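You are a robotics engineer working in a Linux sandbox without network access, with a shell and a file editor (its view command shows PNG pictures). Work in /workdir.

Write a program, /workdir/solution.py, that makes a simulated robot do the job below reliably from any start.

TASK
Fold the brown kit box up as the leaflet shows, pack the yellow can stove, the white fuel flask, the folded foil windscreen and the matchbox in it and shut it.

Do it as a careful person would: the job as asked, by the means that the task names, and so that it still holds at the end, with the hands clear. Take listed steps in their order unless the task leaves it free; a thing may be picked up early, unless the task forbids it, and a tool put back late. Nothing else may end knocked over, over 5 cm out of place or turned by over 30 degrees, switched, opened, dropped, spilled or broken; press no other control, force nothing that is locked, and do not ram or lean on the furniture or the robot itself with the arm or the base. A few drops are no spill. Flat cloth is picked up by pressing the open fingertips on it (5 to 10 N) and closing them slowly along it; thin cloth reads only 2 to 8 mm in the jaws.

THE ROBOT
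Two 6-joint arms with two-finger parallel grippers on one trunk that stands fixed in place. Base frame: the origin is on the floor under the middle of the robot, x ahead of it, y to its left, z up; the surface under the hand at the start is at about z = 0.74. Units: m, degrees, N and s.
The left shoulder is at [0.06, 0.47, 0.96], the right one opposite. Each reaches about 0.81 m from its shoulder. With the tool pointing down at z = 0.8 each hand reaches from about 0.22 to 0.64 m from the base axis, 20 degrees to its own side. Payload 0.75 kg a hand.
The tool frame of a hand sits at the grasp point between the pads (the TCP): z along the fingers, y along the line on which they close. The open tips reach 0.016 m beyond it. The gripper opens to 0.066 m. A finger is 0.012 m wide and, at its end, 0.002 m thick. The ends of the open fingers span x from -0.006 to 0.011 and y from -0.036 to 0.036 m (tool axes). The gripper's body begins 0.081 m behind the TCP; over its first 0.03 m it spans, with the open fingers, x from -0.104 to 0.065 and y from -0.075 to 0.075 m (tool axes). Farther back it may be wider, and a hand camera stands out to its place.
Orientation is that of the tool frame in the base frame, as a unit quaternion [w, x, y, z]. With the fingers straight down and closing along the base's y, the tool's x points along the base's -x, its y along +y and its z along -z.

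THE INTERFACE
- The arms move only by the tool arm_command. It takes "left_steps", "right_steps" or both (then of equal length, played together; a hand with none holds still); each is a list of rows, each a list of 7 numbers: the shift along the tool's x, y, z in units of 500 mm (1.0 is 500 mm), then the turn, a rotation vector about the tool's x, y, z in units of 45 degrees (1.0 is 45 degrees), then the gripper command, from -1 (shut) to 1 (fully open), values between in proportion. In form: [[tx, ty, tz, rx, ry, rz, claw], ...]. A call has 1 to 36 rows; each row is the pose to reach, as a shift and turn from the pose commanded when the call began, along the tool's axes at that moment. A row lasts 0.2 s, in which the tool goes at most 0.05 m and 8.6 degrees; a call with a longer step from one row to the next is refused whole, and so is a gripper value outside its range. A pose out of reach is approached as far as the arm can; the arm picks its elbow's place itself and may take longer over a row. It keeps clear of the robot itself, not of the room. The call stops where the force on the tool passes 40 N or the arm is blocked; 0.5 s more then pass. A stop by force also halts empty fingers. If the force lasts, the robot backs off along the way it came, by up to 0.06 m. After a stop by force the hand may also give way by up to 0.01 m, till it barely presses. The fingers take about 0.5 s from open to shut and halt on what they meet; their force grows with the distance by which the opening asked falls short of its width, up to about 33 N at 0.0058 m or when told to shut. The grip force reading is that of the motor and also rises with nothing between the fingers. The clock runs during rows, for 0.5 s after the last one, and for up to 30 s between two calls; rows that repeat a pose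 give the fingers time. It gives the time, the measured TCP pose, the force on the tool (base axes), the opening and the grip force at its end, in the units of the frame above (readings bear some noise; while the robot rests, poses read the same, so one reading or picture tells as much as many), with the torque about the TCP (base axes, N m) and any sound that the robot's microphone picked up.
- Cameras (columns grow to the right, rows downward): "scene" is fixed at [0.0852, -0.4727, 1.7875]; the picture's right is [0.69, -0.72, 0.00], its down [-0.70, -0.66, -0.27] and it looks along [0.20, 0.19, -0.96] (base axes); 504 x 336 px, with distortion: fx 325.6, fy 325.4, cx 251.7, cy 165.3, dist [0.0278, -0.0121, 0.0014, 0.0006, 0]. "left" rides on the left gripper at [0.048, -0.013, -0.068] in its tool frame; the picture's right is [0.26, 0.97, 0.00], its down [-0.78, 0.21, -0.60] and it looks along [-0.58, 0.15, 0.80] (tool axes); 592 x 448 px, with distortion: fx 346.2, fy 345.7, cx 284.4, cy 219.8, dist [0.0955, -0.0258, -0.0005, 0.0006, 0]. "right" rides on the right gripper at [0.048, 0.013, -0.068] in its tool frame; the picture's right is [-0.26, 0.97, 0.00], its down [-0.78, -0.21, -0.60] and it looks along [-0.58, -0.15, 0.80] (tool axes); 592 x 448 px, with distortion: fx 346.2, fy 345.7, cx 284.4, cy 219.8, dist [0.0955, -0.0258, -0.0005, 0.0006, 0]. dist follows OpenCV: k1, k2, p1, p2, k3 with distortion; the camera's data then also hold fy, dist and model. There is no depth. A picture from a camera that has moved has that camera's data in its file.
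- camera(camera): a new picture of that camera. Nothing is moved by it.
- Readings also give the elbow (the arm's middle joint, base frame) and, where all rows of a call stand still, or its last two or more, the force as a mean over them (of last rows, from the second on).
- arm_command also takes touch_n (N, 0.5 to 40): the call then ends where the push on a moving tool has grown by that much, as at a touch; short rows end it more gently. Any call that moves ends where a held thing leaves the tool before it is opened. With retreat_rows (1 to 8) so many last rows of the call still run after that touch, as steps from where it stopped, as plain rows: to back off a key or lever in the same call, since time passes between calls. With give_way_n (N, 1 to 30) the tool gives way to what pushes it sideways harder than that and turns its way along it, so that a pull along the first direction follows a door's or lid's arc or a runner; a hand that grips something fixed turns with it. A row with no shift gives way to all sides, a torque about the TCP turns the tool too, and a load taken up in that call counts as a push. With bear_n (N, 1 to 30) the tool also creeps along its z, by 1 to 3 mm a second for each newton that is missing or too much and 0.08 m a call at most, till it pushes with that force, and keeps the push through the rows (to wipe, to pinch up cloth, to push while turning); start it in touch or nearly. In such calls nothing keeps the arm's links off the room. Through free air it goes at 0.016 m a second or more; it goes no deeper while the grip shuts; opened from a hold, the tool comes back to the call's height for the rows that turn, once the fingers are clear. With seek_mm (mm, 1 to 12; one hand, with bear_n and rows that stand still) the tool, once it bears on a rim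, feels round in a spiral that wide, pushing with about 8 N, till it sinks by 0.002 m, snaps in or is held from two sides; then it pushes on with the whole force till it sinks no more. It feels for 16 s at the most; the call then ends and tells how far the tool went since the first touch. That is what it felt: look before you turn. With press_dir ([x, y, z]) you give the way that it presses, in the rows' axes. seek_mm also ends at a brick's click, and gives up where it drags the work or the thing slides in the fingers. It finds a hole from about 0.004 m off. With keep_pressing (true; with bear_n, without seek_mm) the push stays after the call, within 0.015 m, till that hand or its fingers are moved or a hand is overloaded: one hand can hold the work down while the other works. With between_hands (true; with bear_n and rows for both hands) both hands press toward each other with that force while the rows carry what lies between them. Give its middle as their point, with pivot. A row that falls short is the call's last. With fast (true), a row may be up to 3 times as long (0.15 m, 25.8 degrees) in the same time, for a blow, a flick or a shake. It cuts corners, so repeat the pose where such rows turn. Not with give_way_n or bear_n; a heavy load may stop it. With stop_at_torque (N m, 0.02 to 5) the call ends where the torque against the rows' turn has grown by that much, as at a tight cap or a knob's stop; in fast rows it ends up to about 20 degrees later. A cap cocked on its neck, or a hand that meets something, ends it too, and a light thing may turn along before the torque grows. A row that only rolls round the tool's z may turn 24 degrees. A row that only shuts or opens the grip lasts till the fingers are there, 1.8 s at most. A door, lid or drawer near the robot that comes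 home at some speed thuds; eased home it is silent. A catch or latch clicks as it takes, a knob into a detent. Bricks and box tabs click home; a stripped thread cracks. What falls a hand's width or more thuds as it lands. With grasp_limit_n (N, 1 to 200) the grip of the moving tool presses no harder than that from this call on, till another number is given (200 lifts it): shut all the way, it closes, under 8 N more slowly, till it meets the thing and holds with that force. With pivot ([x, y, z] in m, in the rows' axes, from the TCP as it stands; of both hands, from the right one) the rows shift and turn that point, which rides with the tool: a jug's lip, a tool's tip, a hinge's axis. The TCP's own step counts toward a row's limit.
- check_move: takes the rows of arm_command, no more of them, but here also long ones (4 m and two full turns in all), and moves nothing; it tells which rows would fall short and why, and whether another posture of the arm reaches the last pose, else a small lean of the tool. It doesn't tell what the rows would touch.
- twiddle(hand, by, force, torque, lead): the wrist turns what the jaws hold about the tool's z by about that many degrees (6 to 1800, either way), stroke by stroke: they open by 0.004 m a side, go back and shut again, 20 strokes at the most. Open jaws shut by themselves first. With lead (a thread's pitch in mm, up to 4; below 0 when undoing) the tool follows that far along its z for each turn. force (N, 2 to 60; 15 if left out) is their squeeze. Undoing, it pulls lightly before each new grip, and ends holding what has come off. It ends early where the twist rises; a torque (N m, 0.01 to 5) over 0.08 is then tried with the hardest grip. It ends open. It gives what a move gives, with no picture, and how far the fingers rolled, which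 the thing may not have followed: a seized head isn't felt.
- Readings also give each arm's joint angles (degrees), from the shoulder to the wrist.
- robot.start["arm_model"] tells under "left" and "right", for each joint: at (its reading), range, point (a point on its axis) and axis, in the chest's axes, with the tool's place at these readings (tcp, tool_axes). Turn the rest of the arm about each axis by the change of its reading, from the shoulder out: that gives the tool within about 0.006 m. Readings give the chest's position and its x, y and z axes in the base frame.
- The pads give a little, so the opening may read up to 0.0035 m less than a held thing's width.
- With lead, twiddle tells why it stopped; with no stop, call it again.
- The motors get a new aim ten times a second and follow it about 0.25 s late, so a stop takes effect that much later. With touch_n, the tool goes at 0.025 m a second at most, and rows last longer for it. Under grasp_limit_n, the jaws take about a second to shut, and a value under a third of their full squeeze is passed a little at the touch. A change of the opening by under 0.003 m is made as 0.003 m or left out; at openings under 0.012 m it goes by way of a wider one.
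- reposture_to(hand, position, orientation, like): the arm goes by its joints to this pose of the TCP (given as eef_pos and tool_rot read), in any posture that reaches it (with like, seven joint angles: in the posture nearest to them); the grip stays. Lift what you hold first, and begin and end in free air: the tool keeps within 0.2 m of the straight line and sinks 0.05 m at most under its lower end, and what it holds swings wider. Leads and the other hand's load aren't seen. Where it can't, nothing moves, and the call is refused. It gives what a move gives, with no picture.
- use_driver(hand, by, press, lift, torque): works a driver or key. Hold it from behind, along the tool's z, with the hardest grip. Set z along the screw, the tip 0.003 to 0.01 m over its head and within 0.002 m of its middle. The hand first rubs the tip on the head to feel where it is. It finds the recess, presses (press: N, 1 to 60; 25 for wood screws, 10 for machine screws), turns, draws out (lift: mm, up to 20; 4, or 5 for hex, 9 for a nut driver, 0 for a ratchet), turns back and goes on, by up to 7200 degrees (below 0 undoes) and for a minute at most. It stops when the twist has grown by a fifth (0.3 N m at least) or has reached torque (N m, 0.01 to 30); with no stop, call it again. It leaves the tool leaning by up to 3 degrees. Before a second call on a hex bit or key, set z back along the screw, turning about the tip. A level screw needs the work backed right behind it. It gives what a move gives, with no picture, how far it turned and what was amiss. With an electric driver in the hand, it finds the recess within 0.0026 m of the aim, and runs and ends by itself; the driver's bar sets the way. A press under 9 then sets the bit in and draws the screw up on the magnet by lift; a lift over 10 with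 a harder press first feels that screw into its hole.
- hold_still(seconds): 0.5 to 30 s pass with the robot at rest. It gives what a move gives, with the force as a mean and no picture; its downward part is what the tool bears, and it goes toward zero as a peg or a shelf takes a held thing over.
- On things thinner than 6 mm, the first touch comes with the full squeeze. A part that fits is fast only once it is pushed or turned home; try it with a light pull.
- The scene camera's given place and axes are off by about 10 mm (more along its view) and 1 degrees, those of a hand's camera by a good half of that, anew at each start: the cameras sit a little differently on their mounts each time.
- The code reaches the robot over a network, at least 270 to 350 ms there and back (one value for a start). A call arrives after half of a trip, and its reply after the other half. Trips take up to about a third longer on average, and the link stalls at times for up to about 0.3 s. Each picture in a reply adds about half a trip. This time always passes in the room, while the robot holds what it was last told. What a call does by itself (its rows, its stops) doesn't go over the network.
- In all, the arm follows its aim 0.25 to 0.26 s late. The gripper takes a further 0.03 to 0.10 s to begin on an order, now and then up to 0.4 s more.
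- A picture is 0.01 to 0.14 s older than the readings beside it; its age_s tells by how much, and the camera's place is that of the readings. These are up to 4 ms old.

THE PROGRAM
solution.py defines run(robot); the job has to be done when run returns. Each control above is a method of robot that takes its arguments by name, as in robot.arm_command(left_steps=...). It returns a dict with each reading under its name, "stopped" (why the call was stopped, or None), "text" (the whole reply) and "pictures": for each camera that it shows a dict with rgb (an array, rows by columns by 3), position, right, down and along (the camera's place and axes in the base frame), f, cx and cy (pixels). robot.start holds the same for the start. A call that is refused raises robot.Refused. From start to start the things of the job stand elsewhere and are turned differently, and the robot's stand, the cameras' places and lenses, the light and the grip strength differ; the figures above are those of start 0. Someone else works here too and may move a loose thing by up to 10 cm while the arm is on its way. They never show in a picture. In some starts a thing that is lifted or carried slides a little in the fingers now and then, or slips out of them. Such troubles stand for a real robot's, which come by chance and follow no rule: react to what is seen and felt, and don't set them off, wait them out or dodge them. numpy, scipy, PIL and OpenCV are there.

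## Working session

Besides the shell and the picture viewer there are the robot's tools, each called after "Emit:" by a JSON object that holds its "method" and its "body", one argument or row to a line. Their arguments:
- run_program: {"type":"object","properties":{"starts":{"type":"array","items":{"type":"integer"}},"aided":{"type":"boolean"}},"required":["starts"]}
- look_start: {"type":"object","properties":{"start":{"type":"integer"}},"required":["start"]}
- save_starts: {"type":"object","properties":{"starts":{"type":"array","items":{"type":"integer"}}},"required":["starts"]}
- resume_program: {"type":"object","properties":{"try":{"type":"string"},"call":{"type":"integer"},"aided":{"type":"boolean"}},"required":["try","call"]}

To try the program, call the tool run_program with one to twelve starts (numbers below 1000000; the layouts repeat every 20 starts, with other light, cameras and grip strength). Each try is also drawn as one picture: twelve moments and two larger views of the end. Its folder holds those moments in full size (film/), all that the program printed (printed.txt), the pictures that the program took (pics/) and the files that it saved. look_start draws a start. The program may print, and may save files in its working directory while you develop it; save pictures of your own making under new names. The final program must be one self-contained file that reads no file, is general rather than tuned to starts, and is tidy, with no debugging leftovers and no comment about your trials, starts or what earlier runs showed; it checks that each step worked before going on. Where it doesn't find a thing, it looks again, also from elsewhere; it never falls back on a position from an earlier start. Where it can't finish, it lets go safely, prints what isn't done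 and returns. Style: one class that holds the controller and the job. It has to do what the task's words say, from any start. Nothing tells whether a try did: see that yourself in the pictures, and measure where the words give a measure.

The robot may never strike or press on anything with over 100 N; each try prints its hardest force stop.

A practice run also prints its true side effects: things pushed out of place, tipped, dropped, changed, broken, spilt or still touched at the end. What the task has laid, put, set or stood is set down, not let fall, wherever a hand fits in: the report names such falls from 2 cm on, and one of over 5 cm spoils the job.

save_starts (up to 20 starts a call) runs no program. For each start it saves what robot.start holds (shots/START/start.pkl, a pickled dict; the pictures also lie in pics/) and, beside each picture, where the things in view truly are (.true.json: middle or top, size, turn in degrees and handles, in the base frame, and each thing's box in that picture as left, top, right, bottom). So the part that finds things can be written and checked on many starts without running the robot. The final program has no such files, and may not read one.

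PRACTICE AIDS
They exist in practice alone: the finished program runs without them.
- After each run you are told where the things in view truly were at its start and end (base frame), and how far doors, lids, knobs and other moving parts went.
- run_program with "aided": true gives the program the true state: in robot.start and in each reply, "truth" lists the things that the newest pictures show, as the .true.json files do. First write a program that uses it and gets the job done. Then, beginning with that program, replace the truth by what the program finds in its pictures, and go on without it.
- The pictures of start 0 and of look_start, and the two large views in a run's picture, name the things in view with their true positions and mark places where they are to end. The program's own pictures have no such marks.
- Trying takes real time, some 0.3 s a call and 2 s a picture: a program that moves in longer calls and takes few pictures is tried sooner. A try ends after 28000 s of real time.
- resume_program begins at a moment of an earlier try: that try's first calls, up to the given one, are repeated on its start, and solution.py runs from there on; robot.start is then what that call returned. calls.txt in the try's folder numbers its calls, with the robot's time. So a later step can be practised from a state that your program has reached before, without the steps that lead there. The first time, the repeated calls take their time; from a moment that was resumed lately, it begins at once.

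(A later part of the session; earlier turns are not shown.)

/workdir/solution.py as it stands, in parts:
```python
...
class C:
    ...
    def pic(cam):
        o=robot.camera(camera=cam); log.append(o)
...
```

```bash
cd /workdir; ls runs/003_start17; python3 -c "
from PIL import Image
import numpy as np,pickle
L=pickle.load(open('runs/003_start17/log.pkl','rb'))
ims=[o['pictures']['right']['rgb'][::-1,::-1] for o in L[:6]]
im=np.vstack([np.hstack(ims[:3]),np.hstack(ims[3:])])
Image.fromarray(im).save('v/a.png')
ims=[o['pictures']['right']['rgb'][::-1,::-1] for o in L[10:16]]
im=np.vstack([np.hstack(ims[::2][::-1]),np.hstack(ims[1::2][::-1])][::-1])
Image.fromarray(im).save('v/b.png')
th={}
for o in L:
    for t in o['truth']: th[t['name']]=t
c=np.array(th['brown kit box']['centre']); yaw=np.radians(1.2)
R=np.array([[np.cos(yaw),-np.sin(yaw),0],[np.sin(yaw),np.cos(yaw),0],[0,0,1]])
for n,t in th.items():
    if 'pivot' in t:
        print(n[14:], 'c',np.round(R.T@(np.array(t['centre'])-c),4),'piv',np.round(R.T@(np.array(t['pivot'])-c),4),'ax',np.round(R.T@np.array(t['axis']),2), 'h',[np.round(R.T@(np.array(h)-c),3) for h in t.get('handles',[])])
    else: print(t)
"
```

```text
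calls.txt
film
film.png
log.pkl
pics
printed.txt
solution.py
{'name': 'brown kit box', 'centre': [0.409, -0.329, 0.741], 'size': [0.193, 0.193, 0.003], 'yaw': -179.0, 'tilt': 0, 'foot_top_z': [0.74, 0.743]}
{'name': 'yellow can stove', 'centre': [0.402, -0.044, 0.772], 'size': [0.058, 0.058, 0.045], 'yaw': 110.0, 'tilt': 0, 'foot_top_z': [0.749, 0.794]}
{'name': 'brown kit box inside', 'top': [0.409, -0.331, 0.743], 'size': [0.166, 0.156], 'yaw': -179.0}
{'name': 'white fuel flask', 'centre': [0.473, 0.025, 0.761], 'size': [0.086, 0.046, 0.024], 'yaw': 110.0, 'tilt': 0, 'foot_top_z': [0.749, 0.773]}
{'name': 'folded foil windscreen', 'centre': [0.553, 0.054, 0.758], 'size': [0.095, 0.04, 0.018], 'yaw': 110.0, 'tilt': 0, 'foot_top_z': [0.749, 0.767]}
{'name': 'matchbox', 'centre': [0.373, 0.036, 0.757], 'size': [0.053, 0.036, 0.017], 'yaw': -160.0, 'tilt': 0, 'foot_top_z': [0.749, 0.766]}
{'name': 'box leaflet', 'centre': [0.719, -0.344, 0.873], 'size': [0.42, 0.193, 0.265], 'yaw': -87.0, 'tilt': 0, 'foot_top_z': [0.74, 1.005]}
left front ear c [0.1236 0.1224 0.    ] piv [0.124  0.0934 0.    ] ax [ 1. -0.  0.] h [array([0.113, 0.146, 0.   ])]
left side c [0.123  0.0004 0.    ] piv [ 0.097 -0.     0.   ] ax [-0. -1.  0.] h []
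front wall c [0.0006 0.123  0.    ] piv [0.    0.097 0.   ] ax [ 1. -0.  0.] h []
wall top c [0.0002 0.153  0.    ] piv [1.0e-04 1.5e-01 0.0e+00] ax [ 1. -0.  0.] h []
inner wall c [-0.0002  0.183   0.    ] piv [0.0003 0.156  0.    ] ax [ 1. -0.  0.] h [array([0.   , 0.201, 0.   ])]
left back ear c [ 0.1235 -0.1226  0.    ] piv [ 0.1241 -0.0936  0.    ] ax [-1.  0.  0.] h [array([ 0.113, -0.145,  0.   ])]
{'name': 'kit goods board', 'centre': [0.468, 0.023, 0.75], 'size': [0.17, 0.28, 0.021], 'yaw': 110.0, 'tilt': 0, 'foot_top_z': [0.74, 0.761]}
{'name': 'checked dish towel', 'centre': [0.712, 0.072, 0.761], 'corners': [[0.677, 0.189, 0.751], [0.682, -0.083, 0.749], [0.701, -0.082, 0.746], [0.75, 0.222, 0.749]], 'top_z': 0.805, 'own_corners': [[0.712, -0.07, 0.741], [0.664, 0.034, 0.741], [0.761, 0.164, 0.741], [0.789, 0.067, 0.742]], 'lies_open': 0.2}
back wall c [ 0.0004 -0.123   0.    ] piv [-0.    -0.096  0.   ] ax [-1.  0.  0.] h []
left lid wing c [ 0.1129 -0.2444  0.    ] piv [ 0.092 -0.241  0.   ] ax [-0. -1.  0.] h [array([ 0.129, -0.257,  0.   ])]
lid c [-0.     -0.2411  0.    ] piv [-1.00e-04 -1.49e-01  0.00e+00] ax [-1.  0.  0.] h []
right side c [-0.123   0.0006  0.    ] piv [-0.096  0.     0.   ] ax [0. 1. 0.] h []
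right front ear c [-0.1225  0.1226  0.    ] piv [-0.1231  0.0936  0.    ] ax [ 1. -0.  0.] h [array([-0.119,  0.146,  0.   ])]
right back ear c [-0.1226 -0.1225  0.    ] piv [-0.124  -0.0934  0.    ] ax [-1.  0.  0.] h [array([-0.119, -0.146,  0.   ])]
right lid wing c [-0.1131 -0.2447  0.    ] piv [-0.0921 -0.2411  0.    ] ax [0. 1. 0.] h [array([-0.128, -0.257,  0.   ])]
lid flap c [-0.0004 -0.3551  0.    ] piv [ 0.     -0.3321  0.    ] ax [-1.  0.  0.] h [array([ 0.   , -0.369,  0.   ])]
{'name': 'green camp t-shirt', 'centre': [0.661, -0.71, 0.775], 'corners': [[0.559, -0.646, 0.748], [0.623, -0.795, 0.75], [0.77, -0.778, 0.744], [0.689, -0.61, 0.746]], 'top_z': 0.868, 'own_corners': [[0.742, -0.715, 0.742], [0.666, -0.733, 0.741], [0.645, -0.612, 0.741], [0.722, -0.783, 0.743]], 'lies_open': 0.17, 'neck': [0.569, -0.657, 0.742]}
```

View /workdir/v/a.png

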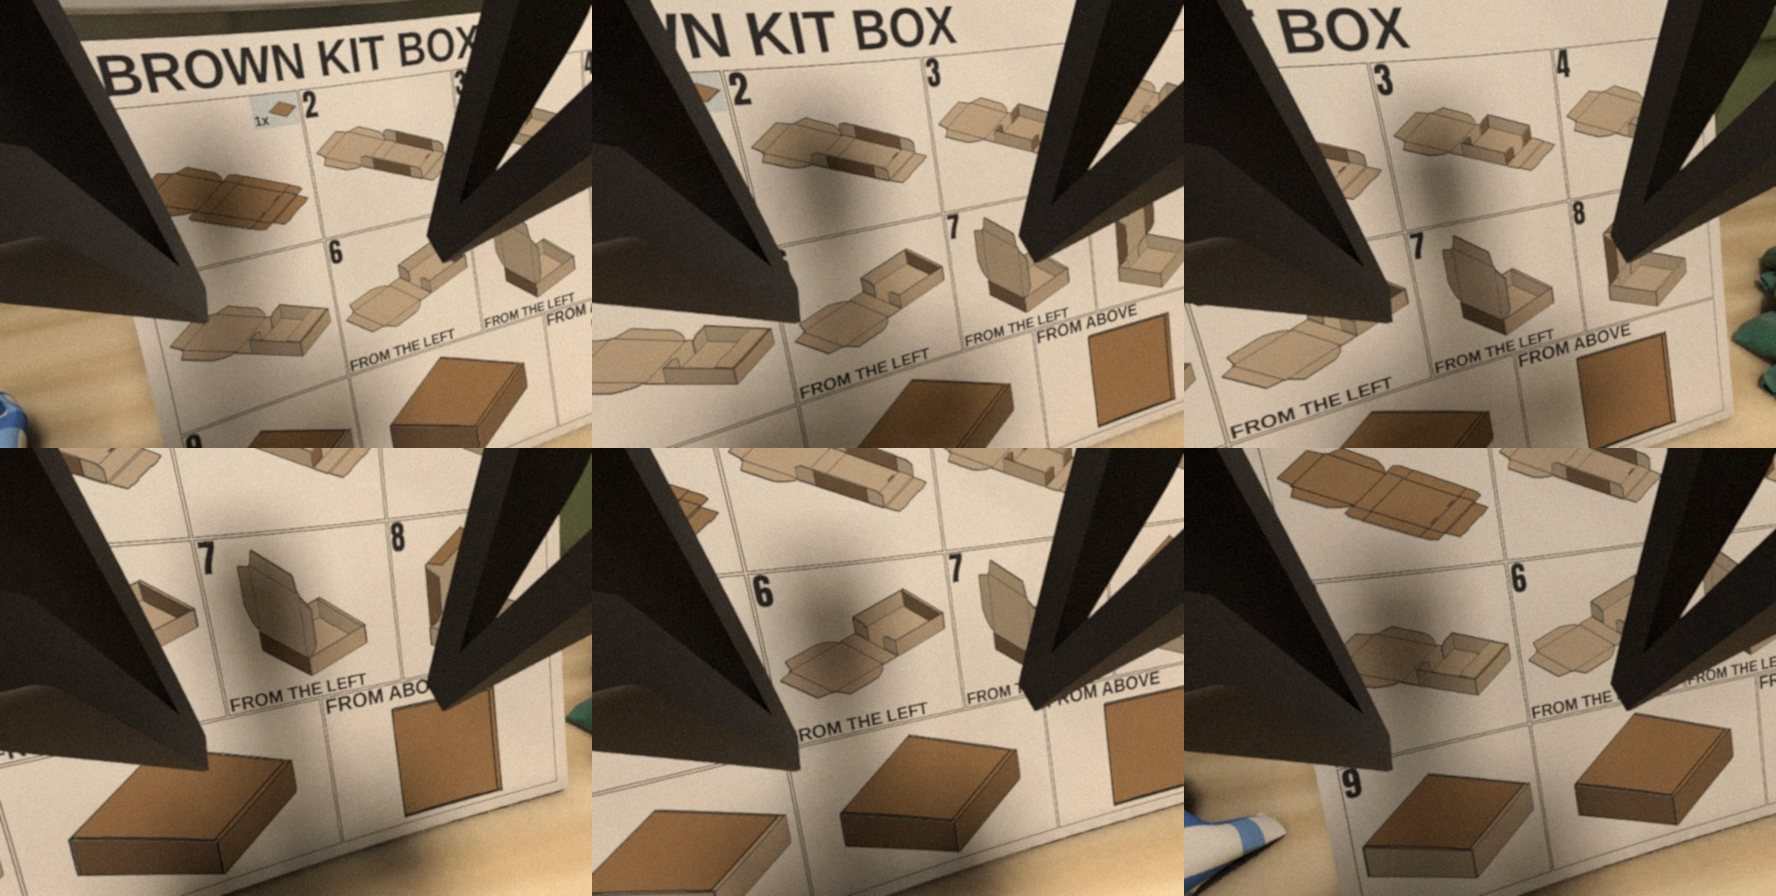

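View /workdir/v/b.png

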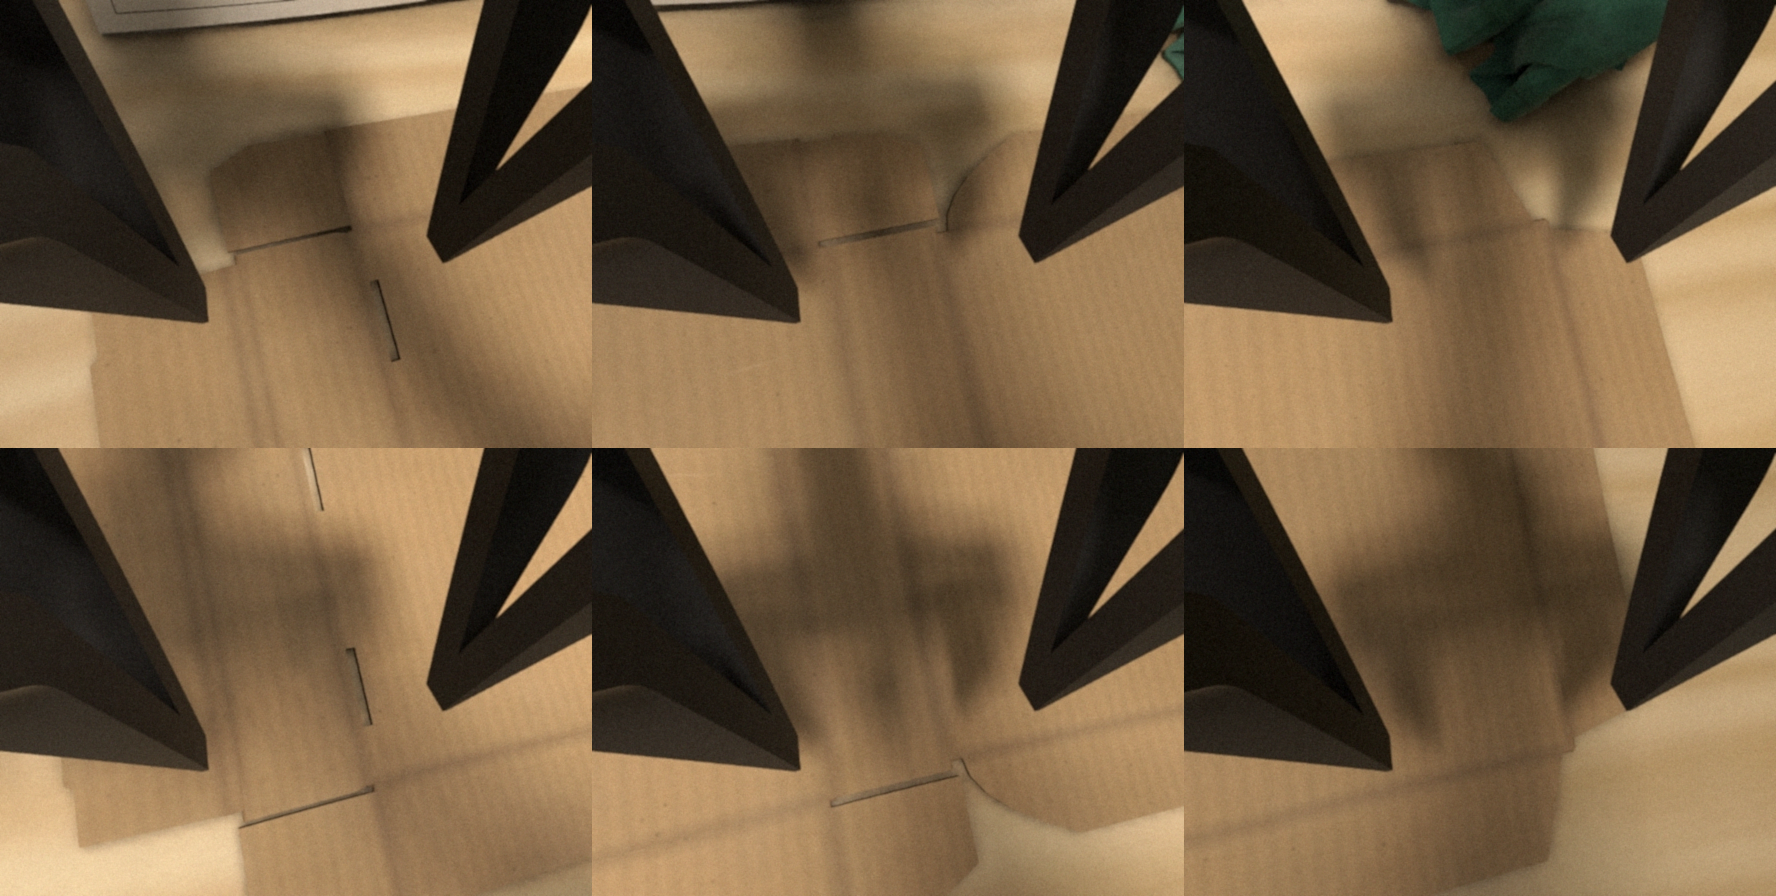

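```bash
cd /workdir; cat > dev.py <<'E'
import numpy as np, cv2, pickle, json
from PIL import Image
from scipy.spatial.transform import Rotation as Rot
def Rz(a): return Rot.from_euler('z',a,degrees=True).as_matrix()
def proj(pic,P,R=None,p=None):
    if R is None: R=np.array([pic['right'],pic['down'],pic['along']]).T; p=np.array(pic['position'])
    c=(P-p)@R; x=c[...,0]/c[...,2]; y=c[...,1]/c[...,2]
    k1,k2,p1,p2,k3=pic['dist']; r2=x*x+y*y; d=1+k1*r2+k2*r2*r2
    u=pic['f']*(x*d+2*p1*x*y+p2*(r2+2*x*x))+pic['cx']; v=pic['fy']*(y*d+p1*(r2+2*y*y)+2*p2*x*y)+pic['cy']
    bad=(c[...,2]<.01)|(r2>1.6)
    return np.stack([np.where(bad,-1e4,u),np.where(bad,-1e4,v)],-1)
def ortho(pic,c,yaw,xr=(-.2,.2),yr=(-.42,.26),res=.0005,z=.743,R=None,p=None):
    ys=np.arange(yr[1],yr[0],-res); xs=np.arange(xr[1],xr[0],-res)
    Y,X=np.meshgrid(ys,xs); P=np.stack([X,Y,0*X],-1)@Rz(yaw).T+[c[0],c[1],z]
    uv=proj(pic,P,R,p).astype(np.float32)
    return cv2.remap(pic['rgb'],uv[...,0],uv[...,1],cv2.INTER_CUBIC)
def grid(ims,n):
    h=max(i.shape[0] for i in ims); w=max(i.shape[1] for i in ims)
    out=np.zeros((h*((len(ims)+n-1)//n),w*n,3),np.uint8)
    for k,i in enumerate(ims): out[k//n*h:k//n*h+i.shape[0],k%n*w:k%n*w+i.shape[1]]=i[...,:3]
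    return out
def save(im,name='v/a.png',scale=1):
    if scale!=1: im=cv2.resize(im,None,fx=scale,fy=scale,interpolation=cv2.INTER_AREA if scale<1 else cv2.INTER_CUBIC)
    Image.fromarray(im).save(name)
E
python3 - <<'E'
from dev import *
L=pickle.load(open('runs/003_start17/log.pkl','rb'))
ims=[]
for o in L[6:10]:
    im=ortho(o['pictures']['right'],[.409,-.329],1.2,res=.001).copy()
    for x in(.0965,-.0965,.1495,-.1495): cv2.line(im,(0,int((.2-x)*1000)),(2000,int((.2-x)*1000)),(0,0,255))
    for y in(.0965,-.0965,.1495,-.1495,-.332,.209): cv2.line(im,(int((.26-y)*1000),0),(int((.26-y)*1000),999),(0,0,255))
    ims.append(im)
save(grid(ims,2))
E
```

```text
(no output)
```

View /workdir/v/a.png

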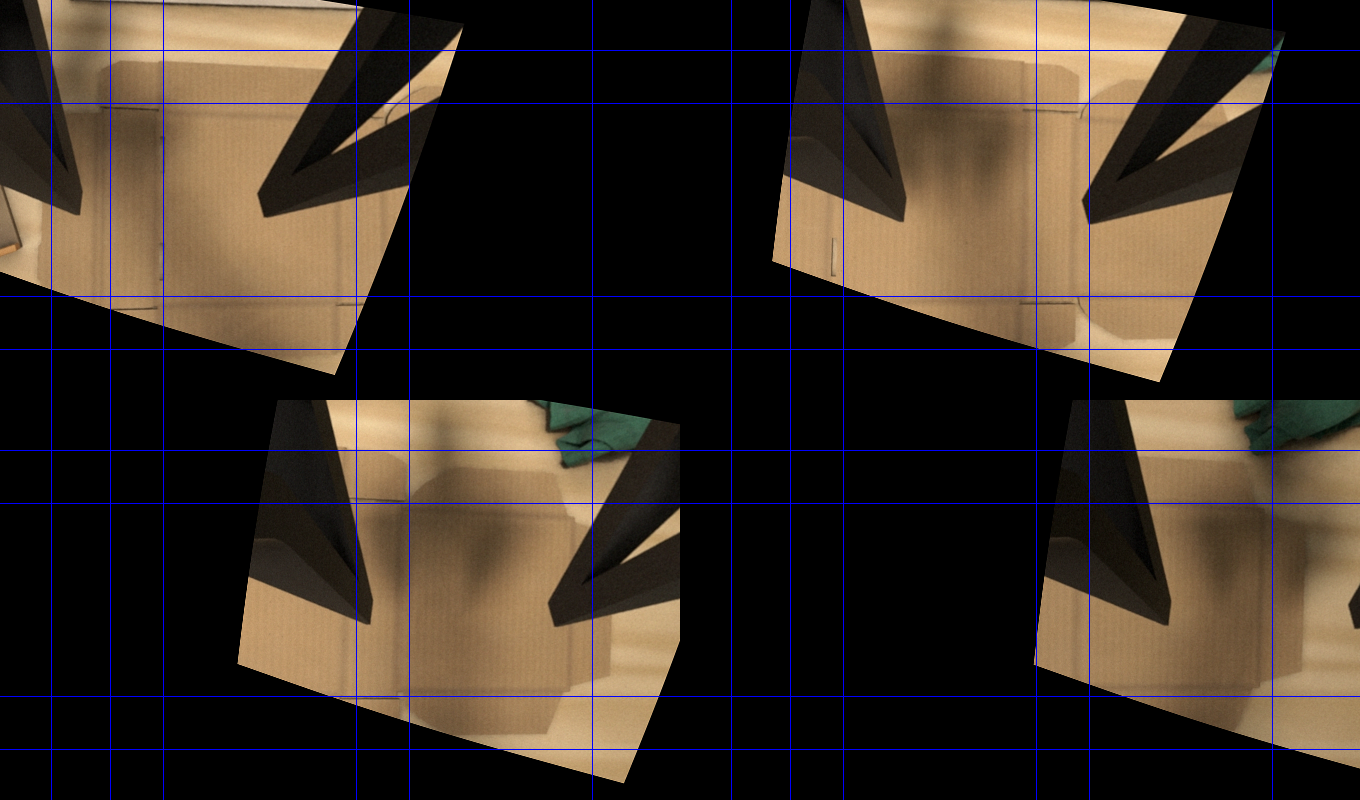

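```bash
cd /workdir
cat > x_lib.py <<'E'
import numpy as np, json, pickle
from scipy.spatial.transform import Rotation as Rot
def q2R(q): return Rot.from_quat([q[1],q[2],q[3],q[0]]).as_matrix()
DOWN=np.diag([-1.,1,-1])
def Rx(a): return Rot.from_euler('x',a,degrees=True).as_matrix()
def Rz(a): return Rot.from_euler('z',a,degrees=True).as_matrix()
def Ry(a): return Rot.from_euler('y',a,degrees=True).as_matrix()
def unit(v): v=np.array(v,float); return v/np.linalg.norm(v)
def tool(z,y):
    z=unit(z); y=np.array(y,float); y=unit(y-z*(y@z)); return np.array([np.cross(y,z),y,z]).T
H=('left','right')
SH={'front wall':'F','wall top':'T','inner wall':'I','right side':'SR','left side':'SL','right front ear':'eRF','left front ear':'eLF','right back ear':'eRB','left back ear':'eLB','back wall':'B','lid':'L','left lid wing':'wL','right lid wing':'wR','lid flap':'fl'}
class C:
    def __init__(s,robot):
        s.r=robot; s.o=robot.start; s.log=[]; s.th={}
        s.p={h:np.array(s.o[h+'_eef_pos']) for h in H}
        s.R={h:q2R(s.o[h+'_tool_rot']) for h in H}
        s.g={h:1 for h in H}; s.rec(s.o,'start')
    def rec(s,o,tag):
        s.o=o
        for t in o.get('truth',[]): s.th[t['name']]=t
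        s.log.append(dict(o,tag=tag,cmd={h:(s.p[h].copy(),s.R[h].copy(),s.g[h]) for h in H}))
    def box(s):
        t=s.th['brown kit box']; return np.array([*t['centre'][:2],.74]),Rz(t['yaw']-180)
    def say(s,tag='',h='right'):
        o=s.o; t=s.th['brown kit box']
        a=' '.join(f"{SH[t['name'][14:]]}={t['now']:.0f}" for t in o.get('truth',[]) if 'now' in t and t['name'][14:] in SH and abs(t['now'])>.9)
        e=(np.array(o[h+'_eef_pos'])-s.p[h])*1e3
        snd=[l for l in o['text'].split('\n') if 'sound' in l or 'hear' in l]
        print(tag,f"t={o['t']:.0f}",h[0],np.round(o[h+'_eef_pos'],3),'err',np.round(e,1),'F',o[h+'_contact_force'],'w',o[h+'_width'],'box',t['centre'],t['yaw'],t['tilt'],a,o['stopped'] or '',*snd)
    def pic(s,*cams):
        for c in cams: s.rec(s.r.camera(camera=c),'pic')
    def go(s,h,p=None,R=None,g=None,v=.04,hold=0,**k):
        s.path(h,[(p,R,g)],v,hold,**k)
    def path(s,h,way,v=.04,hold=0,**k):
        P=[]; p0,R0,g0=s.p[h],s.R[h],s.g[h]
        for p,R,g in way:
            p=p0 if p is None else np.array(p,float); R=R0 if R is None else R; g=g0 if g is None else g
            rv=Rot.from_matrix(R0.T@R).as_rotvec()
            n=int(max(np.linalg.norm(p-p0)/v,np.degrees(np.linalg.norm(rv))/8))+1
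            P+=[(p0+(p-p0)*(i+1)/n,R0@Rot.from_rotvec(rv*(i+1)/n).as_matrix(),g) for i in range(n)]
            p0,R0,g0=p,R,g
        P+=[P[-1]]*hold
        while P:
            Q,P=P[:20],P[20:]
            rows=[[*(s.R[h].T@(p-s.p[h])/.5),*(Rot.from_matrix(s.R[h].T@R).as_rotvec(degrees=True)/45),g] for p,R,g in Q]
            o=s.r.arm_command(**{h+'_steps':rows},**k); s.p[h],s.R[h],s.g[h]=Q[-1]
            if o['stopped']:
                print('STOP',o['stopped']); s.p[h]=np.array(o[h+'_eef_pos']); s.R[h]=q2R(o[h+'_tool_rot']); s.rec(o,'move'); return
            s.rec(o,'move')
    def done(s): pickle.dump(s.log,open('log.pkl','wb'))
E
cat > e1.py <<'E'
def run(robot):
    c=C(robot)
    try: job(c)
    finally: c.done()
def job(c):
    c.pic('scene'); o,B=c.box(); W=lambda x,y,z:o+B@[x,y,z]
    # left presses the front wall
    RL=B@tool([0,-1,-1],[1,0,0])
    c.go('left',W(0,.13,.1),RL,g=.5); c.say('L above','left')
    for z in(.03,.02,.012,.006,0,-.006,-.012):
        c.go('left',W(0,.13,z),RL,v=.02); c.say(f'L {z}','left')
    c.pic('left')
    RR=B@tool([0,0,-1],[1,0,0])
    c.go('right',W(.19,-.03,.15),RR,g=-1); c.pic('right','scene')
    for z in(.04,.025,.02,.015,.01,.005,0):
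        c.go('right',W(.18,-.03,z),RR,v=.02); c.say(f'R {z}')
    c.pic('right')
    for x in(.17,.16,.155,.15,.145,.14):
        c.go('right',W(x,-.03,.003),RR,v=.004); c.say(f'Rx {x}')
    c.pic('right','scene')
    for z in(.01,.015,.02,.025,.03,.04):
        c.go('right',W(.14-(z-.01)*.5,-.03,z),RR,v=.004); c.say(f'Rz {z}')
    c.pic('right','scene')
E
cat x_lib.py e1.py > solution.py
```

```text
(no output)
```

Emit:
{"method": "run_program", "body": {
  "starts": [6],
  "aided": true
}}

```text
start 6: the program ran to its end; ended at 42 s after 37 calls; force stops 0; side effects: kit box front is still touched; picture: runs/004_start6/film.png
truly, at the start (base frame, m): brown kit box middle [0.315, -0.181, 0.741], turned -174.0 degrees; yellow can stove middle [0.43, 0.078, 0.772], turned 160.0 degrees; brown kit box inside top [0.315, -0.183, 0.743], turned -174.0 degrees; white fuel flask middle [0.424, 0.177, 0.761], turned 160.0 degrees; folded foil windscreen middle [0.453, 0.256, 0.758], turned 160.0 degrees; matchbox middle [0.35, 0.108, 0.757], turned -110.0 degrees; kit goods board middle [0.422, 0.172, 0.75], turned 160.0 degrees; brown kit box front wall middle [0.302, -0.059, 0.741], turned to -0.0 degrees (shut 90.0, open 0.0); brown kit box wall top middle [0.298, -0.029, 0.741], turned to -0.0 degrees (shut 90.0, open 0.0); brown kit box left side middle [0.438, -0.168, 0.741], turned to 0.0 degrees (shut 90.0, open 0.0); brown kit box left front ear middle [0.424, -0.046, 0.741], turned to -0.0 degrees (shut 90.0, open 0.0); brown kit box inner wall middle [0.295, 0.0, 0.741], turned to -0.0 degrees (shut 90.0, open 0.0); brown kit box right side middle [0.193, -0.195, 0.741], turned to 0.0 degrees (shut 90.0, open 0.0); brown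 kit box right front ear middle [0.179, -0.073, 0.741], turned to -0.0 degrees (shut 90.0, open 0.0); brown kit box back wall middle [0.329, -0.304, 0.741], turned to -0.0 degrees (shut 90.0, open 0.0); brown kit box left back ear middle [0.451, -0.29, 0.741], turned to 0.0 degrees (shut 90.0, open 0.0)
truly, at the end (base frame, m): brown kit box middle [0.307, -0.187, 0.742], turned -177.0 degrees; yellow can stove middle [0.43, 0.078, 0.772], turned 160.0 degrees; brown kit box inside top [0.307, -0.189, 0.743], turned -177.0 degrees; white fuel flask middle [0.424, 0.177, 0.761], turned 160.0 degrees; folded foil windscreen middle [0.453, 0.256, 0.758], turned 160.0 degrees; brown kit box front wall middle [0.3, -0.064, 0.741], turned to -0.0 degrees (shut 90.0, open 0.0); brown kit box wall top middle [0.298, -0.034, 0.741], turned to 0.0 degrees (shut 90.0, open 0.0); brown kit box left side middle [0.43, -0.18, 0.742], turned to 0.8 degrees (shut 90.0, open 0.0); brown kit box inner wall middle [0.296, -0.005, 0.742], turned to 0.0 degrees (shut 90.0, open 0.0); brown kit box left back ear middle [0.437, -0.302, 0.742], turned to -0.0 degrees (shut 90.0, open 0.0); brown kit box left front ear middle [0.422, -0.058, 0.742], turned to 1.2 degrees (shut 90.0, open 0.0); brown kit box right front ear middle [0.177, -0.072, 0.742], turned to 1.3 degrees (shut 90.0, open 0.0); brown kit box back wall middle [0.314, -0.31, 0.742], turned to -0.0 degrees (shut 90.0, open 0.0); brown kit box right side middle [0.184, -0.194, 0.742], turned to 0.0 degrees (shut 90.0, open 0.0); brown kit box left lid wing middle [0.434, -0.425, 0.742], turned to 0.0 degrees (shut 90.0, open 0.0); box leaflet middle [0.699, -0.197, 0.873], turned -91.0 degrees
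truly, parts that move: brown kit box front wall turns from 90 (shut) to 0 (open) degrees: -0 at the start, -0 to 0.6 on the way, -0 at the end; brown kit box wall top turns from 90 (shut) to 0 (open) degrees: -0 at the start, -0 to -0 on the way, 0 at the end; brown kit box left side turns from 90 (shut) to 0 (open) degrees: 0 at the start, 0 to 3.6 on the way, 0.8 at the end; brown kit box left front ear turns from 90 (shut) to 0 (open) degrees: -0 at the start, -0 to 1.2 on the way, 1.2 at the end; brown kit box inner wall turns from 90 (shut) to 0 (open) degrees: -0 at the start, -0 to -0 on the way, 0 at the end; brown kit box right side turns from 90 (shut) to 0 (open) degrees: 0 at the start, 0 to 0 on the way, 0 at the end; brown kit box right front ear turns from 90 (shut) to 0 (open) degrees: -0 at the start, -0 to 1.3 on the way, 1.3 at the end; brown kit box back wall turns from 90 (shut) to 0 (open) degrees: -0 at the start, -0.9 to -0 on the way, -0 at the end
499 box [0.317, -0.187, 0.742] -174.0 0  
L -0.012 t=11 l [ 0.308 -0.069  0.762] err [  6.6 -17.2  33.6] F [-2.9, 4.7, 21.5] w 0.0499 box [0.317, -0.187, 0.742] -174.0 0  
R 0.04 t=18 r [ 0.501 -0.191  0.786] err [4.3 0.9 6.1] F [2.0, 1.4, 3.2] w 0.0 box [0.317, -0.187, 0.742] -174.0 0  
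R 0.025 t=19 r [ 0.501 -0.191  0.771] err [3.9 1.3 5.7] F [0.9, 0.0, 3.4] w 0.0 box [0.317, -0.187, 0.742] -174.0 0  
R 0.02 t=20 r [ 0.501 -0.19   0.766] err [3.8 1.8 5.8] F [0.8, -0.6, 3.1] w 0.0 box [0.317, -0.187, 0.742] -174.0 0  
R 0.015 t=21 r [ 0.501 -0.19   0.76 ] err [3.9 1.7 5.3] F [2.8, 0.4, 2.2] w 0.0 box [0.317, -0.187, 0.742] -174.0 0  
R 0.01 t=22 r [ 0.501 -0.19   0.756] err [3.9 1.9 5.9] F [1.5, 1.3, 3.3] w 0.0 box [0.317, -0.187, 0.742] -174.0 0  
R 0.005 t=23 r [ 0.501 -0.19   0.755] err [3.9 1.8 9.8] F [-0.6, -2.2, 9.2] w 0.0 box [0.317, -0.187, 0.742] -174.0 0  
R 0 t=24 r [ 0.501 -0.19   0.755] err [ 4.1  1.8 14.7] F [-7.3, -6.3, 16.5] w 0.0 box [0.317, -0.187, 0.742] -174.0 0  
Rx 0.17 t=26 r [ 0.5   -0.19   0.755] err [13.3  2.9 12. ] F [13.2, 6.5, 7.0] w 0.0 box [0.317, -0.187, 0.742] -174.0 0  
Rx 0.16 t=27 r [ 0.494 -0.193  0.755] err [16.8  1.5 11.9] F [15.9, 7.2, 6.0] w 0.0 box [0.317, -0.187, 0.742] -174.0 0  
Rx 0.155 t=29 r [ 0.49  -0.194  0.755] err [17.8  0.6 12. ] F [16.3, 5.5, 4.4] w 0.0 box [0.317, -0.187, 0.742] -174.0 0  
Rx 0.15 t=30 r [ 0.486 -0.195  0.755] err [18.8 -0.  12. ] F [15.5, 5.6, 5.5] w 0.0 box [0.317, -0.187, 0.742] -174.0 0  
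Rx 0.145 t=31 r [ 0.482 -0.196  0.755] err [19.4 -0.6 11.9] F [15.3, 5.4, 4.6] w 0.0 box [0.317, -0.187, 0.742] -174.0 0  
Rx 0.14 t=32 r [ 0.477 -0.197  0.755] err [19.7 -0.8 12.1] F [15.1, 4.9, 4.6] w 0.0 box [0.317, -0.187, 0.742] -174.0 0  
Rz 0.01 t=34 r [ 0.472 -0.198  0.755] err [14.3 -1.5  5. ] F [13.3, 4.1, 0.9] w 0.0 box [0.317, -0.187, 0.742] -174.0 0  
Rz 0.015 t=36 r [ 0.467 -0.201  0.755] err [12.3 -4.3  0.1] F [15.1, 4.4, -4.1] w 0.0 box [0.314, -0.187, 0.742] -175.0 0  
Rz 0.02 t=37 r [ 0.463 -0.204  0.756] err [10.9 -6.9 -3.9] F [13.9, 5.5, -6.5] w 0.0 box [0.31, -0.187, 0.742] -176.0 0 SL=1 
Rz 0.025 t=38 r [ 0.46  -0.205  0.76 ] err [10.6 -8.  -5.5] F [13.4, 3.3, -6.5] w 0.0 box [0.308, -0.187, 0.742] -176.0 1 SL=4 
Rz 0.03 t=39 r [ 0.447 -0.196  0.763] err [-0.   1.5 -7.1] F [9.1, 7.0, -5.8] w 0.0 box [0.307, -0.187, 0.742] -177.0 0 eLF=1 eRF=1 
Rz 0.04 t=41 r [ 0.444 -0.198  0.774] err [ 1.1 -0.4 -6.5] F [9.5, 5.8, -5.8] w 0.0 box [0.307, -0.187, 0.742] -177.0 0 eLF=1 eRF=1
```

```bash
cd /workdir; cat $(ls -d runs/* | tail -1)/printed.txt
```

```text
L above t=4 l [ 0.299 -0.049  0.84 ] err [-2.4  2.4  0.3] F [-5.9, 5.9, 4.5] w 0.0499 box [0.315, -0.181, 0.741] -174.0 0  
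L 0.03 t=5 l [ 0.299 -0.051  0.771] err [-2.1  0.9  1.3] F [-3.5, 7.1, 6.2] w 0.0499 box [0.315, -0.181, 0.741] -174.0 0  
L 0.02 t=6 l [ 0.3   -0.051  0.762] err [-1.4  0.3  2.2] F [-5.3, 7.6, 8.9] w 0.0502 box [0.315, -0.182, 0.741] -174.0 0  
L 0.012 t=7 l [ 0.302 -0.056  0.762] err [ 0.3 -4.1  9.8] F [-4.3, 7.2, 13.4] w 0.0502 box [0.317, -0.186, 0.742] -174.0 0  
L 0.006 t=8 l [ 0.304 -0.059  0.762] err [ 2.2 -7.5 15.9] F [-3.0, 3.9, 11.5] w 0.0499 box [0.317, -0.187, 0.742] -174.0 0  
L 0 t=9 l [ 0.305 -0.062  0.762] err [  3.4 -10.7  21.6] F [-2.9, 3.4, 16.0] w 0.0499 box [0.317, -0.187, 0.742] -174.0 0  
L -0.006 t=10 l [ 0.306 -0.066  0.762] err [  4.7 -13.8  27.8] F [-2.2, 3.3, 17.8] w 0.0499 box [0.317, -0.187, 0.742] -174.0 0  
L -0.012 t=11 l [ 0.308 -0.069  0.762] err [  6.6 -17.2  33.6] F [-2.9, 4.7, 21.5] w 0.0499 box [0.317, -0.187, 0.742] -174.0 0  
R 0.04 t=18 r [ 0.501 -0.191  0.786] err [4.3 0.9 6.1] F [2.0, 1.4, 3.2] w 0.0 box [0.317, -0.187, 0.742] -174.0 0  
R 0.025 t=19 r [ 0.501 -0.191  0.771] err [3.9 1.3 5.7] F [0.9, 0.0, 3.4] w 0.0 box [0.317, -0.187, 0.742] -174.0 0  
R 0.02 t=20 r [ 0.501 -0.19   0.766] err [3.8 1.8 5.8] F [0.8, -0.6, 3.1] w 0.0 box [0.317, -0.187, 0.742] -174.0 0  
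R 0.015 t=21 r [ 0.501 -0.19   0.76 ] err [3.9 1.7 5.3] F [2.8, 0.4, 2.2] w 0.0 box [0.317, -0.187, 0.742] -174.0 0  
R 0.01 t=22 r [ 0.501 -0.19   0.756] err [3.9 1.9 5.9] F [1.5, 1.3, 3.3] w 0.0 box [0.317, -0.187, 0.742] -174.0 0  
R 0.005 t=23 r [ 0.501 -0.19   0.755] err [3.9 1.8 9.8] F [-0.6, -2.2, 9.2] w 0.0 box [0.317, -0.187, 0.742] -174.0 0  
R 0 t=24 r [ 0.501 -0.19   0.755] err [ 4.1  1.8 14.7] F [-7.3, -6.3, 16.5] w 0.0 box [0.317, -0.187, 0.742] -174.0 0  
Rx 0.17 t=26 r [ 0.5   -0.19   0.755] err [13.3  2.9 12. ] F [13.2, 6.5, 7.0] w 0.0 box [0.317, -0.187, 0.742] -174.0 0  
Rx 0.16 t=27 r [ 0.494 -0.193  0.755] err [16.8  1.5 11.9] F [15.9, 7.2, 6.0] w 0.0 box [0.317, -0.187, 0.742] -174.0 0  
Rx 0.155 t=29 r [ 0.49  -0.194  0.755] err [17.8  0.6 12. ] F [16.3, 5.5, 4.4] w 0.0 box [0.317, -0.187, 0.742] -174.0 0  
Rx 0.15 t=30 r [ 0.486 -0.195  0.755] err [18.8 -0.  12. ] F [15.5, 5.6, 5.5] w 0.0 box [0.317, -0.187, 0.742] -174.0 0  
Rx 0.145 t=31 r [ 0.482 -0.196  0.755] err [19.4 -0.6 11.9] F [15.3, 5.4, 4.6] w 0.0 box [0.317, -0.187, 0.742] -174.0 0  
Rx 0.14 t=32 r [ 0.477 -0.197  0.755] err [19.7 -0.8 12.1] F [15.1, 4.9, 4.6] w 0.0 box [0.317, -0.187, 0.742] -174.0 0  
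Rz 0.01 t=34 r [ 0.472 -0.198  0.755] err [14.3 -1.5  5. ] F [13.3, 4.1, 0.9] w 0.0 box [0.317, -0.187, 0.742] -174.0 0  
Rz 0.015 t=36 r [ 0.467 -0.201  0.755] err [12.3 -4.3  0.1] F [15.1, 4.4, -4.1] w 0.0 box [0.314, -0.187, 0.742] -175.0 0  
Rz 0.02 t=37 r [ 0.463 -0.204  0.756] err [10.9 -6.9 -3.9] F [13.9, 5.5, -6.5] w 0.0 box [0.31, -0.187, 0.742] -176.0 0 SL=1 
Rz 0.025 t=38 r [ 0.46  -0.205  0.76 ] err [10.6 -8.  -5.5] F [13.4, 3.3, -6.5] w 0.0 box [0.308, -0.187, 0.742] -176.0 1 SL=4 
Rz 0.03 t=39 r [ 0.447 -0.196  0.763] err [-0.   1.5 -7.1] F [9.1, 7.0, -5.8] w 0.0 box [0.307, -0.187, 0.742] -177.0 0 eLF=1 eRF=1 
Rz 0.04 t=41 r [ 0.444 -0.198  0.774] err [ 1.1 -0.4 -6.5] F [9.5, 5.8, -5.8] w 0.0 box [0.307, -0.187, 0.742] -177.0 0 eLF=1 eRF=1 
```

```bash
cd /workdir; python3 - <<'E'
from dev import *
import glob
d=sorted(glob.glob('runs/*'))[-1]
fs=sorted(glob.glob(d+'/film/*')); print([(f[-12:],Image.open(f).size) for f in fs], Image.open(d+'/film.png').size)
L=pickle.load(open(d+'/log.pkl','rb'))
ims=[p['rgb'][::-1,::-1] if c!='scene' else p['rgb'] for o in L[1:] if o['tag']=='pic' for c,p in o['pictures'].items()]
save(grid([ims[i] for i in (1,2,4,5,7,8)],3),scale=.8)
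E
```

```text
[('lm/00_0s.png', (640, 400)), ('lm/01_0s.png', (640, 400)), ('lm/02_6s.png', (640, 400)), ('m/03_11s.png', (640, 400)), ('m/04_16s.png', (640, 400)), ('m/05_21s.png', (640, 400)), ('m/06_27s.png', (640, 400)), ('m/07_33s.png', (640, 400)), ('m/08_33s.png', (640, 400)), ('m/09_38s.png', (640, 400)), ('m/10_42s.png', (640, 400)), ('m/11_42s.png', (640, 400))] (1280, 1000)
```

View /workdir/runs/004_start6/film.png

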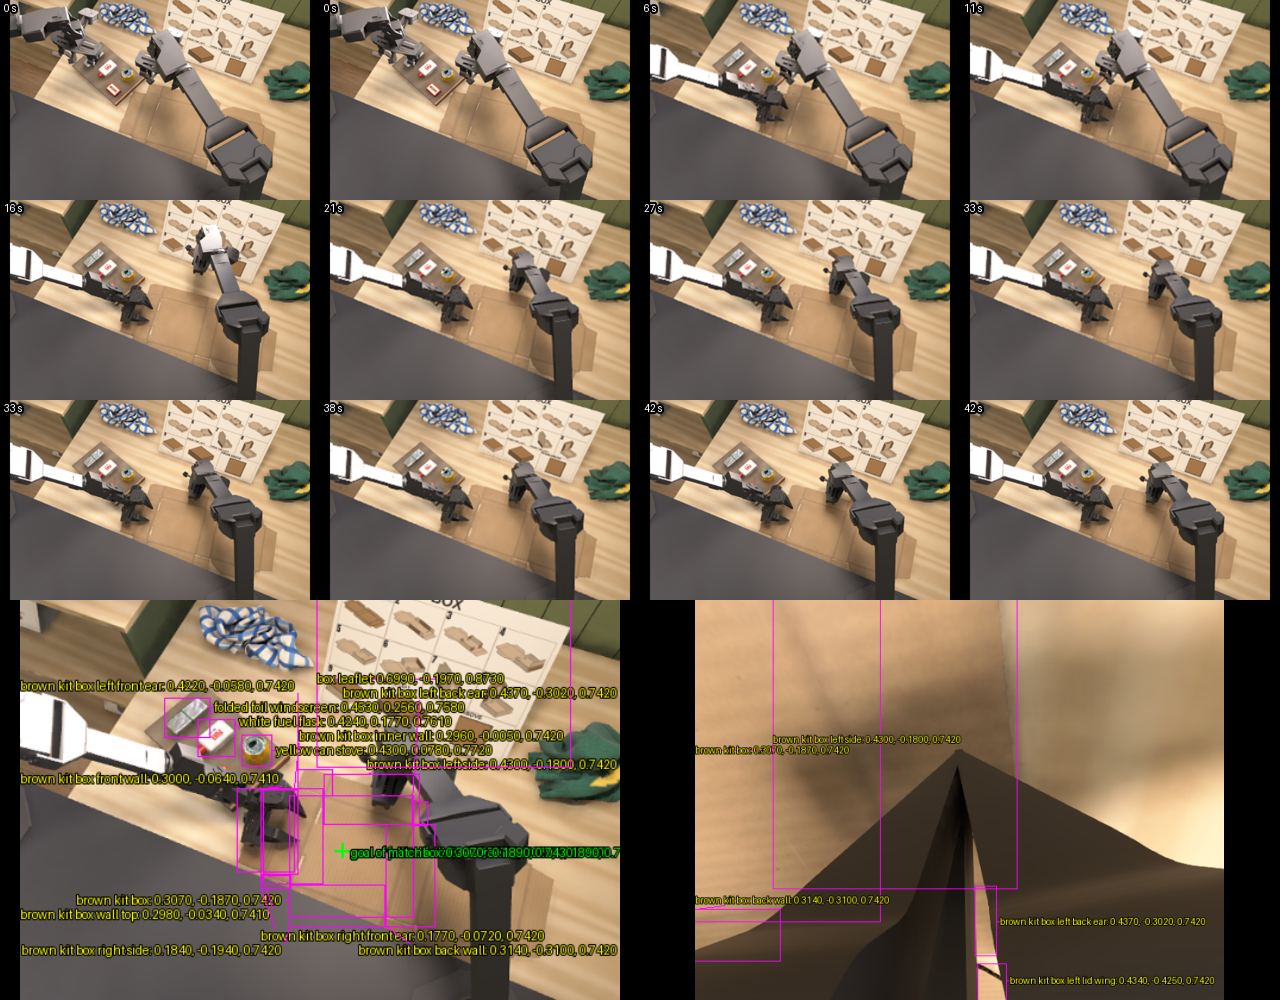

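View /workdir/v/a.png

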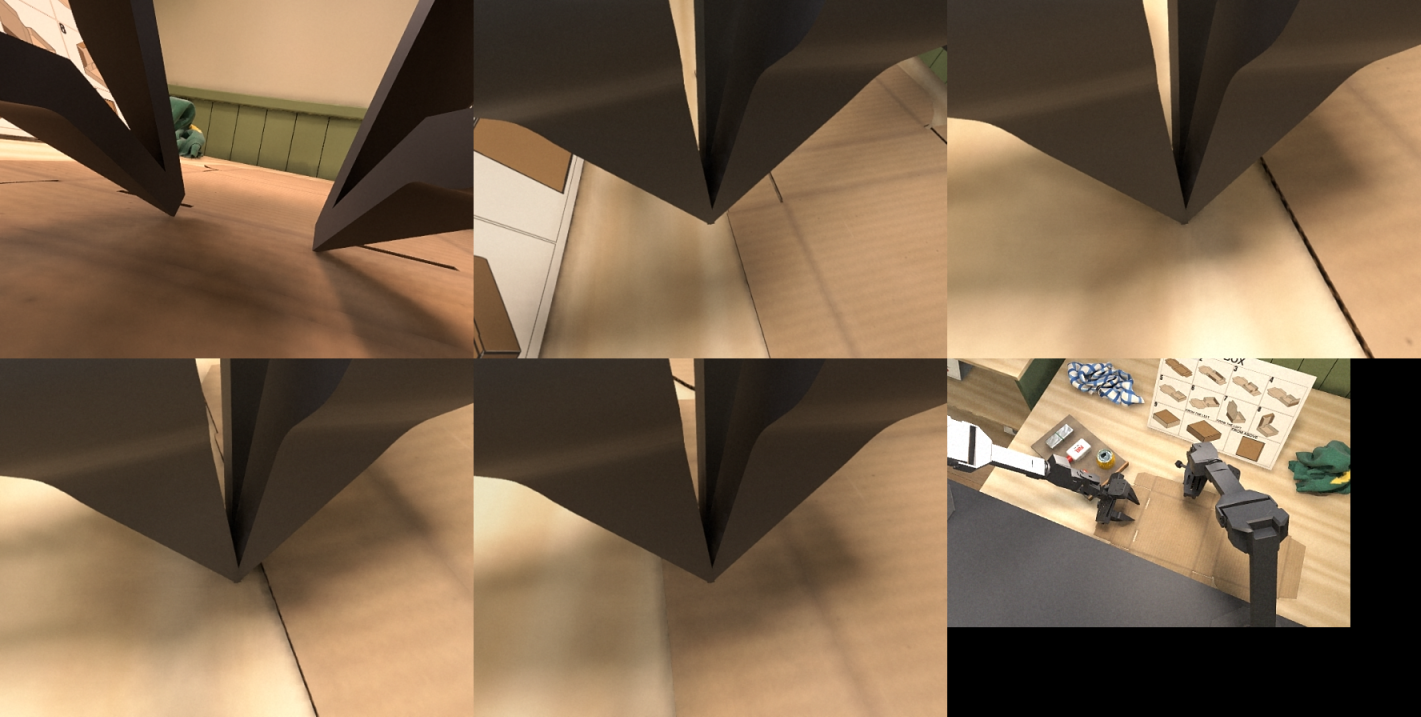

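```bash
cd /workdir; cat > e2.py <<'E'
def run(robot):
    c=C(robot)
    try: job(c)
    finally: c.done()
def job(c):
    rng=np.random.default_rng(int(c.p['right'][2]*1e4))
    c.pic('scene'); o,B=c.box(); W=lambda x,y,z:o+B@[x,y,z]
    c.go('left',[.3,.3,1.0],DOWN)
    for i in range(16):
        R=Rz(rng.uniform(-70,70)-0)@Rx(rng.uniform(-15,15))@Ry(rng.uniform(0,30))@DOWN
        if i%4==3: R=Rx(rng.uniform(15,45))@Rz(rng.choice([-90,90]))@Ry(rng.uniform(0,10))@DOWN
        aim=W(rng.uniform(-.05,.05),rng.uniform(-.25,.1),0); d=R@np.array([-.58,-.15,.8])
        p=aim-d*rng.uniform(.17,.28)/-d[2]-R@[.048,.013,-.068]; p[0]=np.clip(p[0],.27,.52); p[2]=max(p[2],.84)
        if p[0]<.34: p[2]=max(p[2],.9)
        c.go('right',p,R,g=1); c.pic('right')
        if i%2: c.go('right',p+rng.uniform(-.012,.012,3),R@Rot.from_rotvec(rng.uniform(-.05,.05,3)).as_matrix()); c.pic('right')
    c.go('right',[.3,-.65,1.05],DOWN); c.pic('scene')
    for i in range(10):
        R=Rz(rng.uniform(-110,-20))@Ry(rng.uniform(-30,15))@DOWN
        p=np.array([rng.uniform(.3,.42),rng.uniform(.0,.12),rng.uniform(.9,.98)])
        c.go('left',p,R,g=1); c.pic('left')
        if i%2: c.go('left',p+rng.uniform(-.012,.012,3),R@Rot.from_rotvec(rng.uniform(-.05,.05,3)).as_matrix()); c.pic('left')
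    for g in (0,-.6,-1):
        c.go('left',g=g,hold=3); c.go('right',g=g,hold=3); c.pic('left','right')
E
cat x_lib.py e2.py > solution.py
```

```text
(no output)
```

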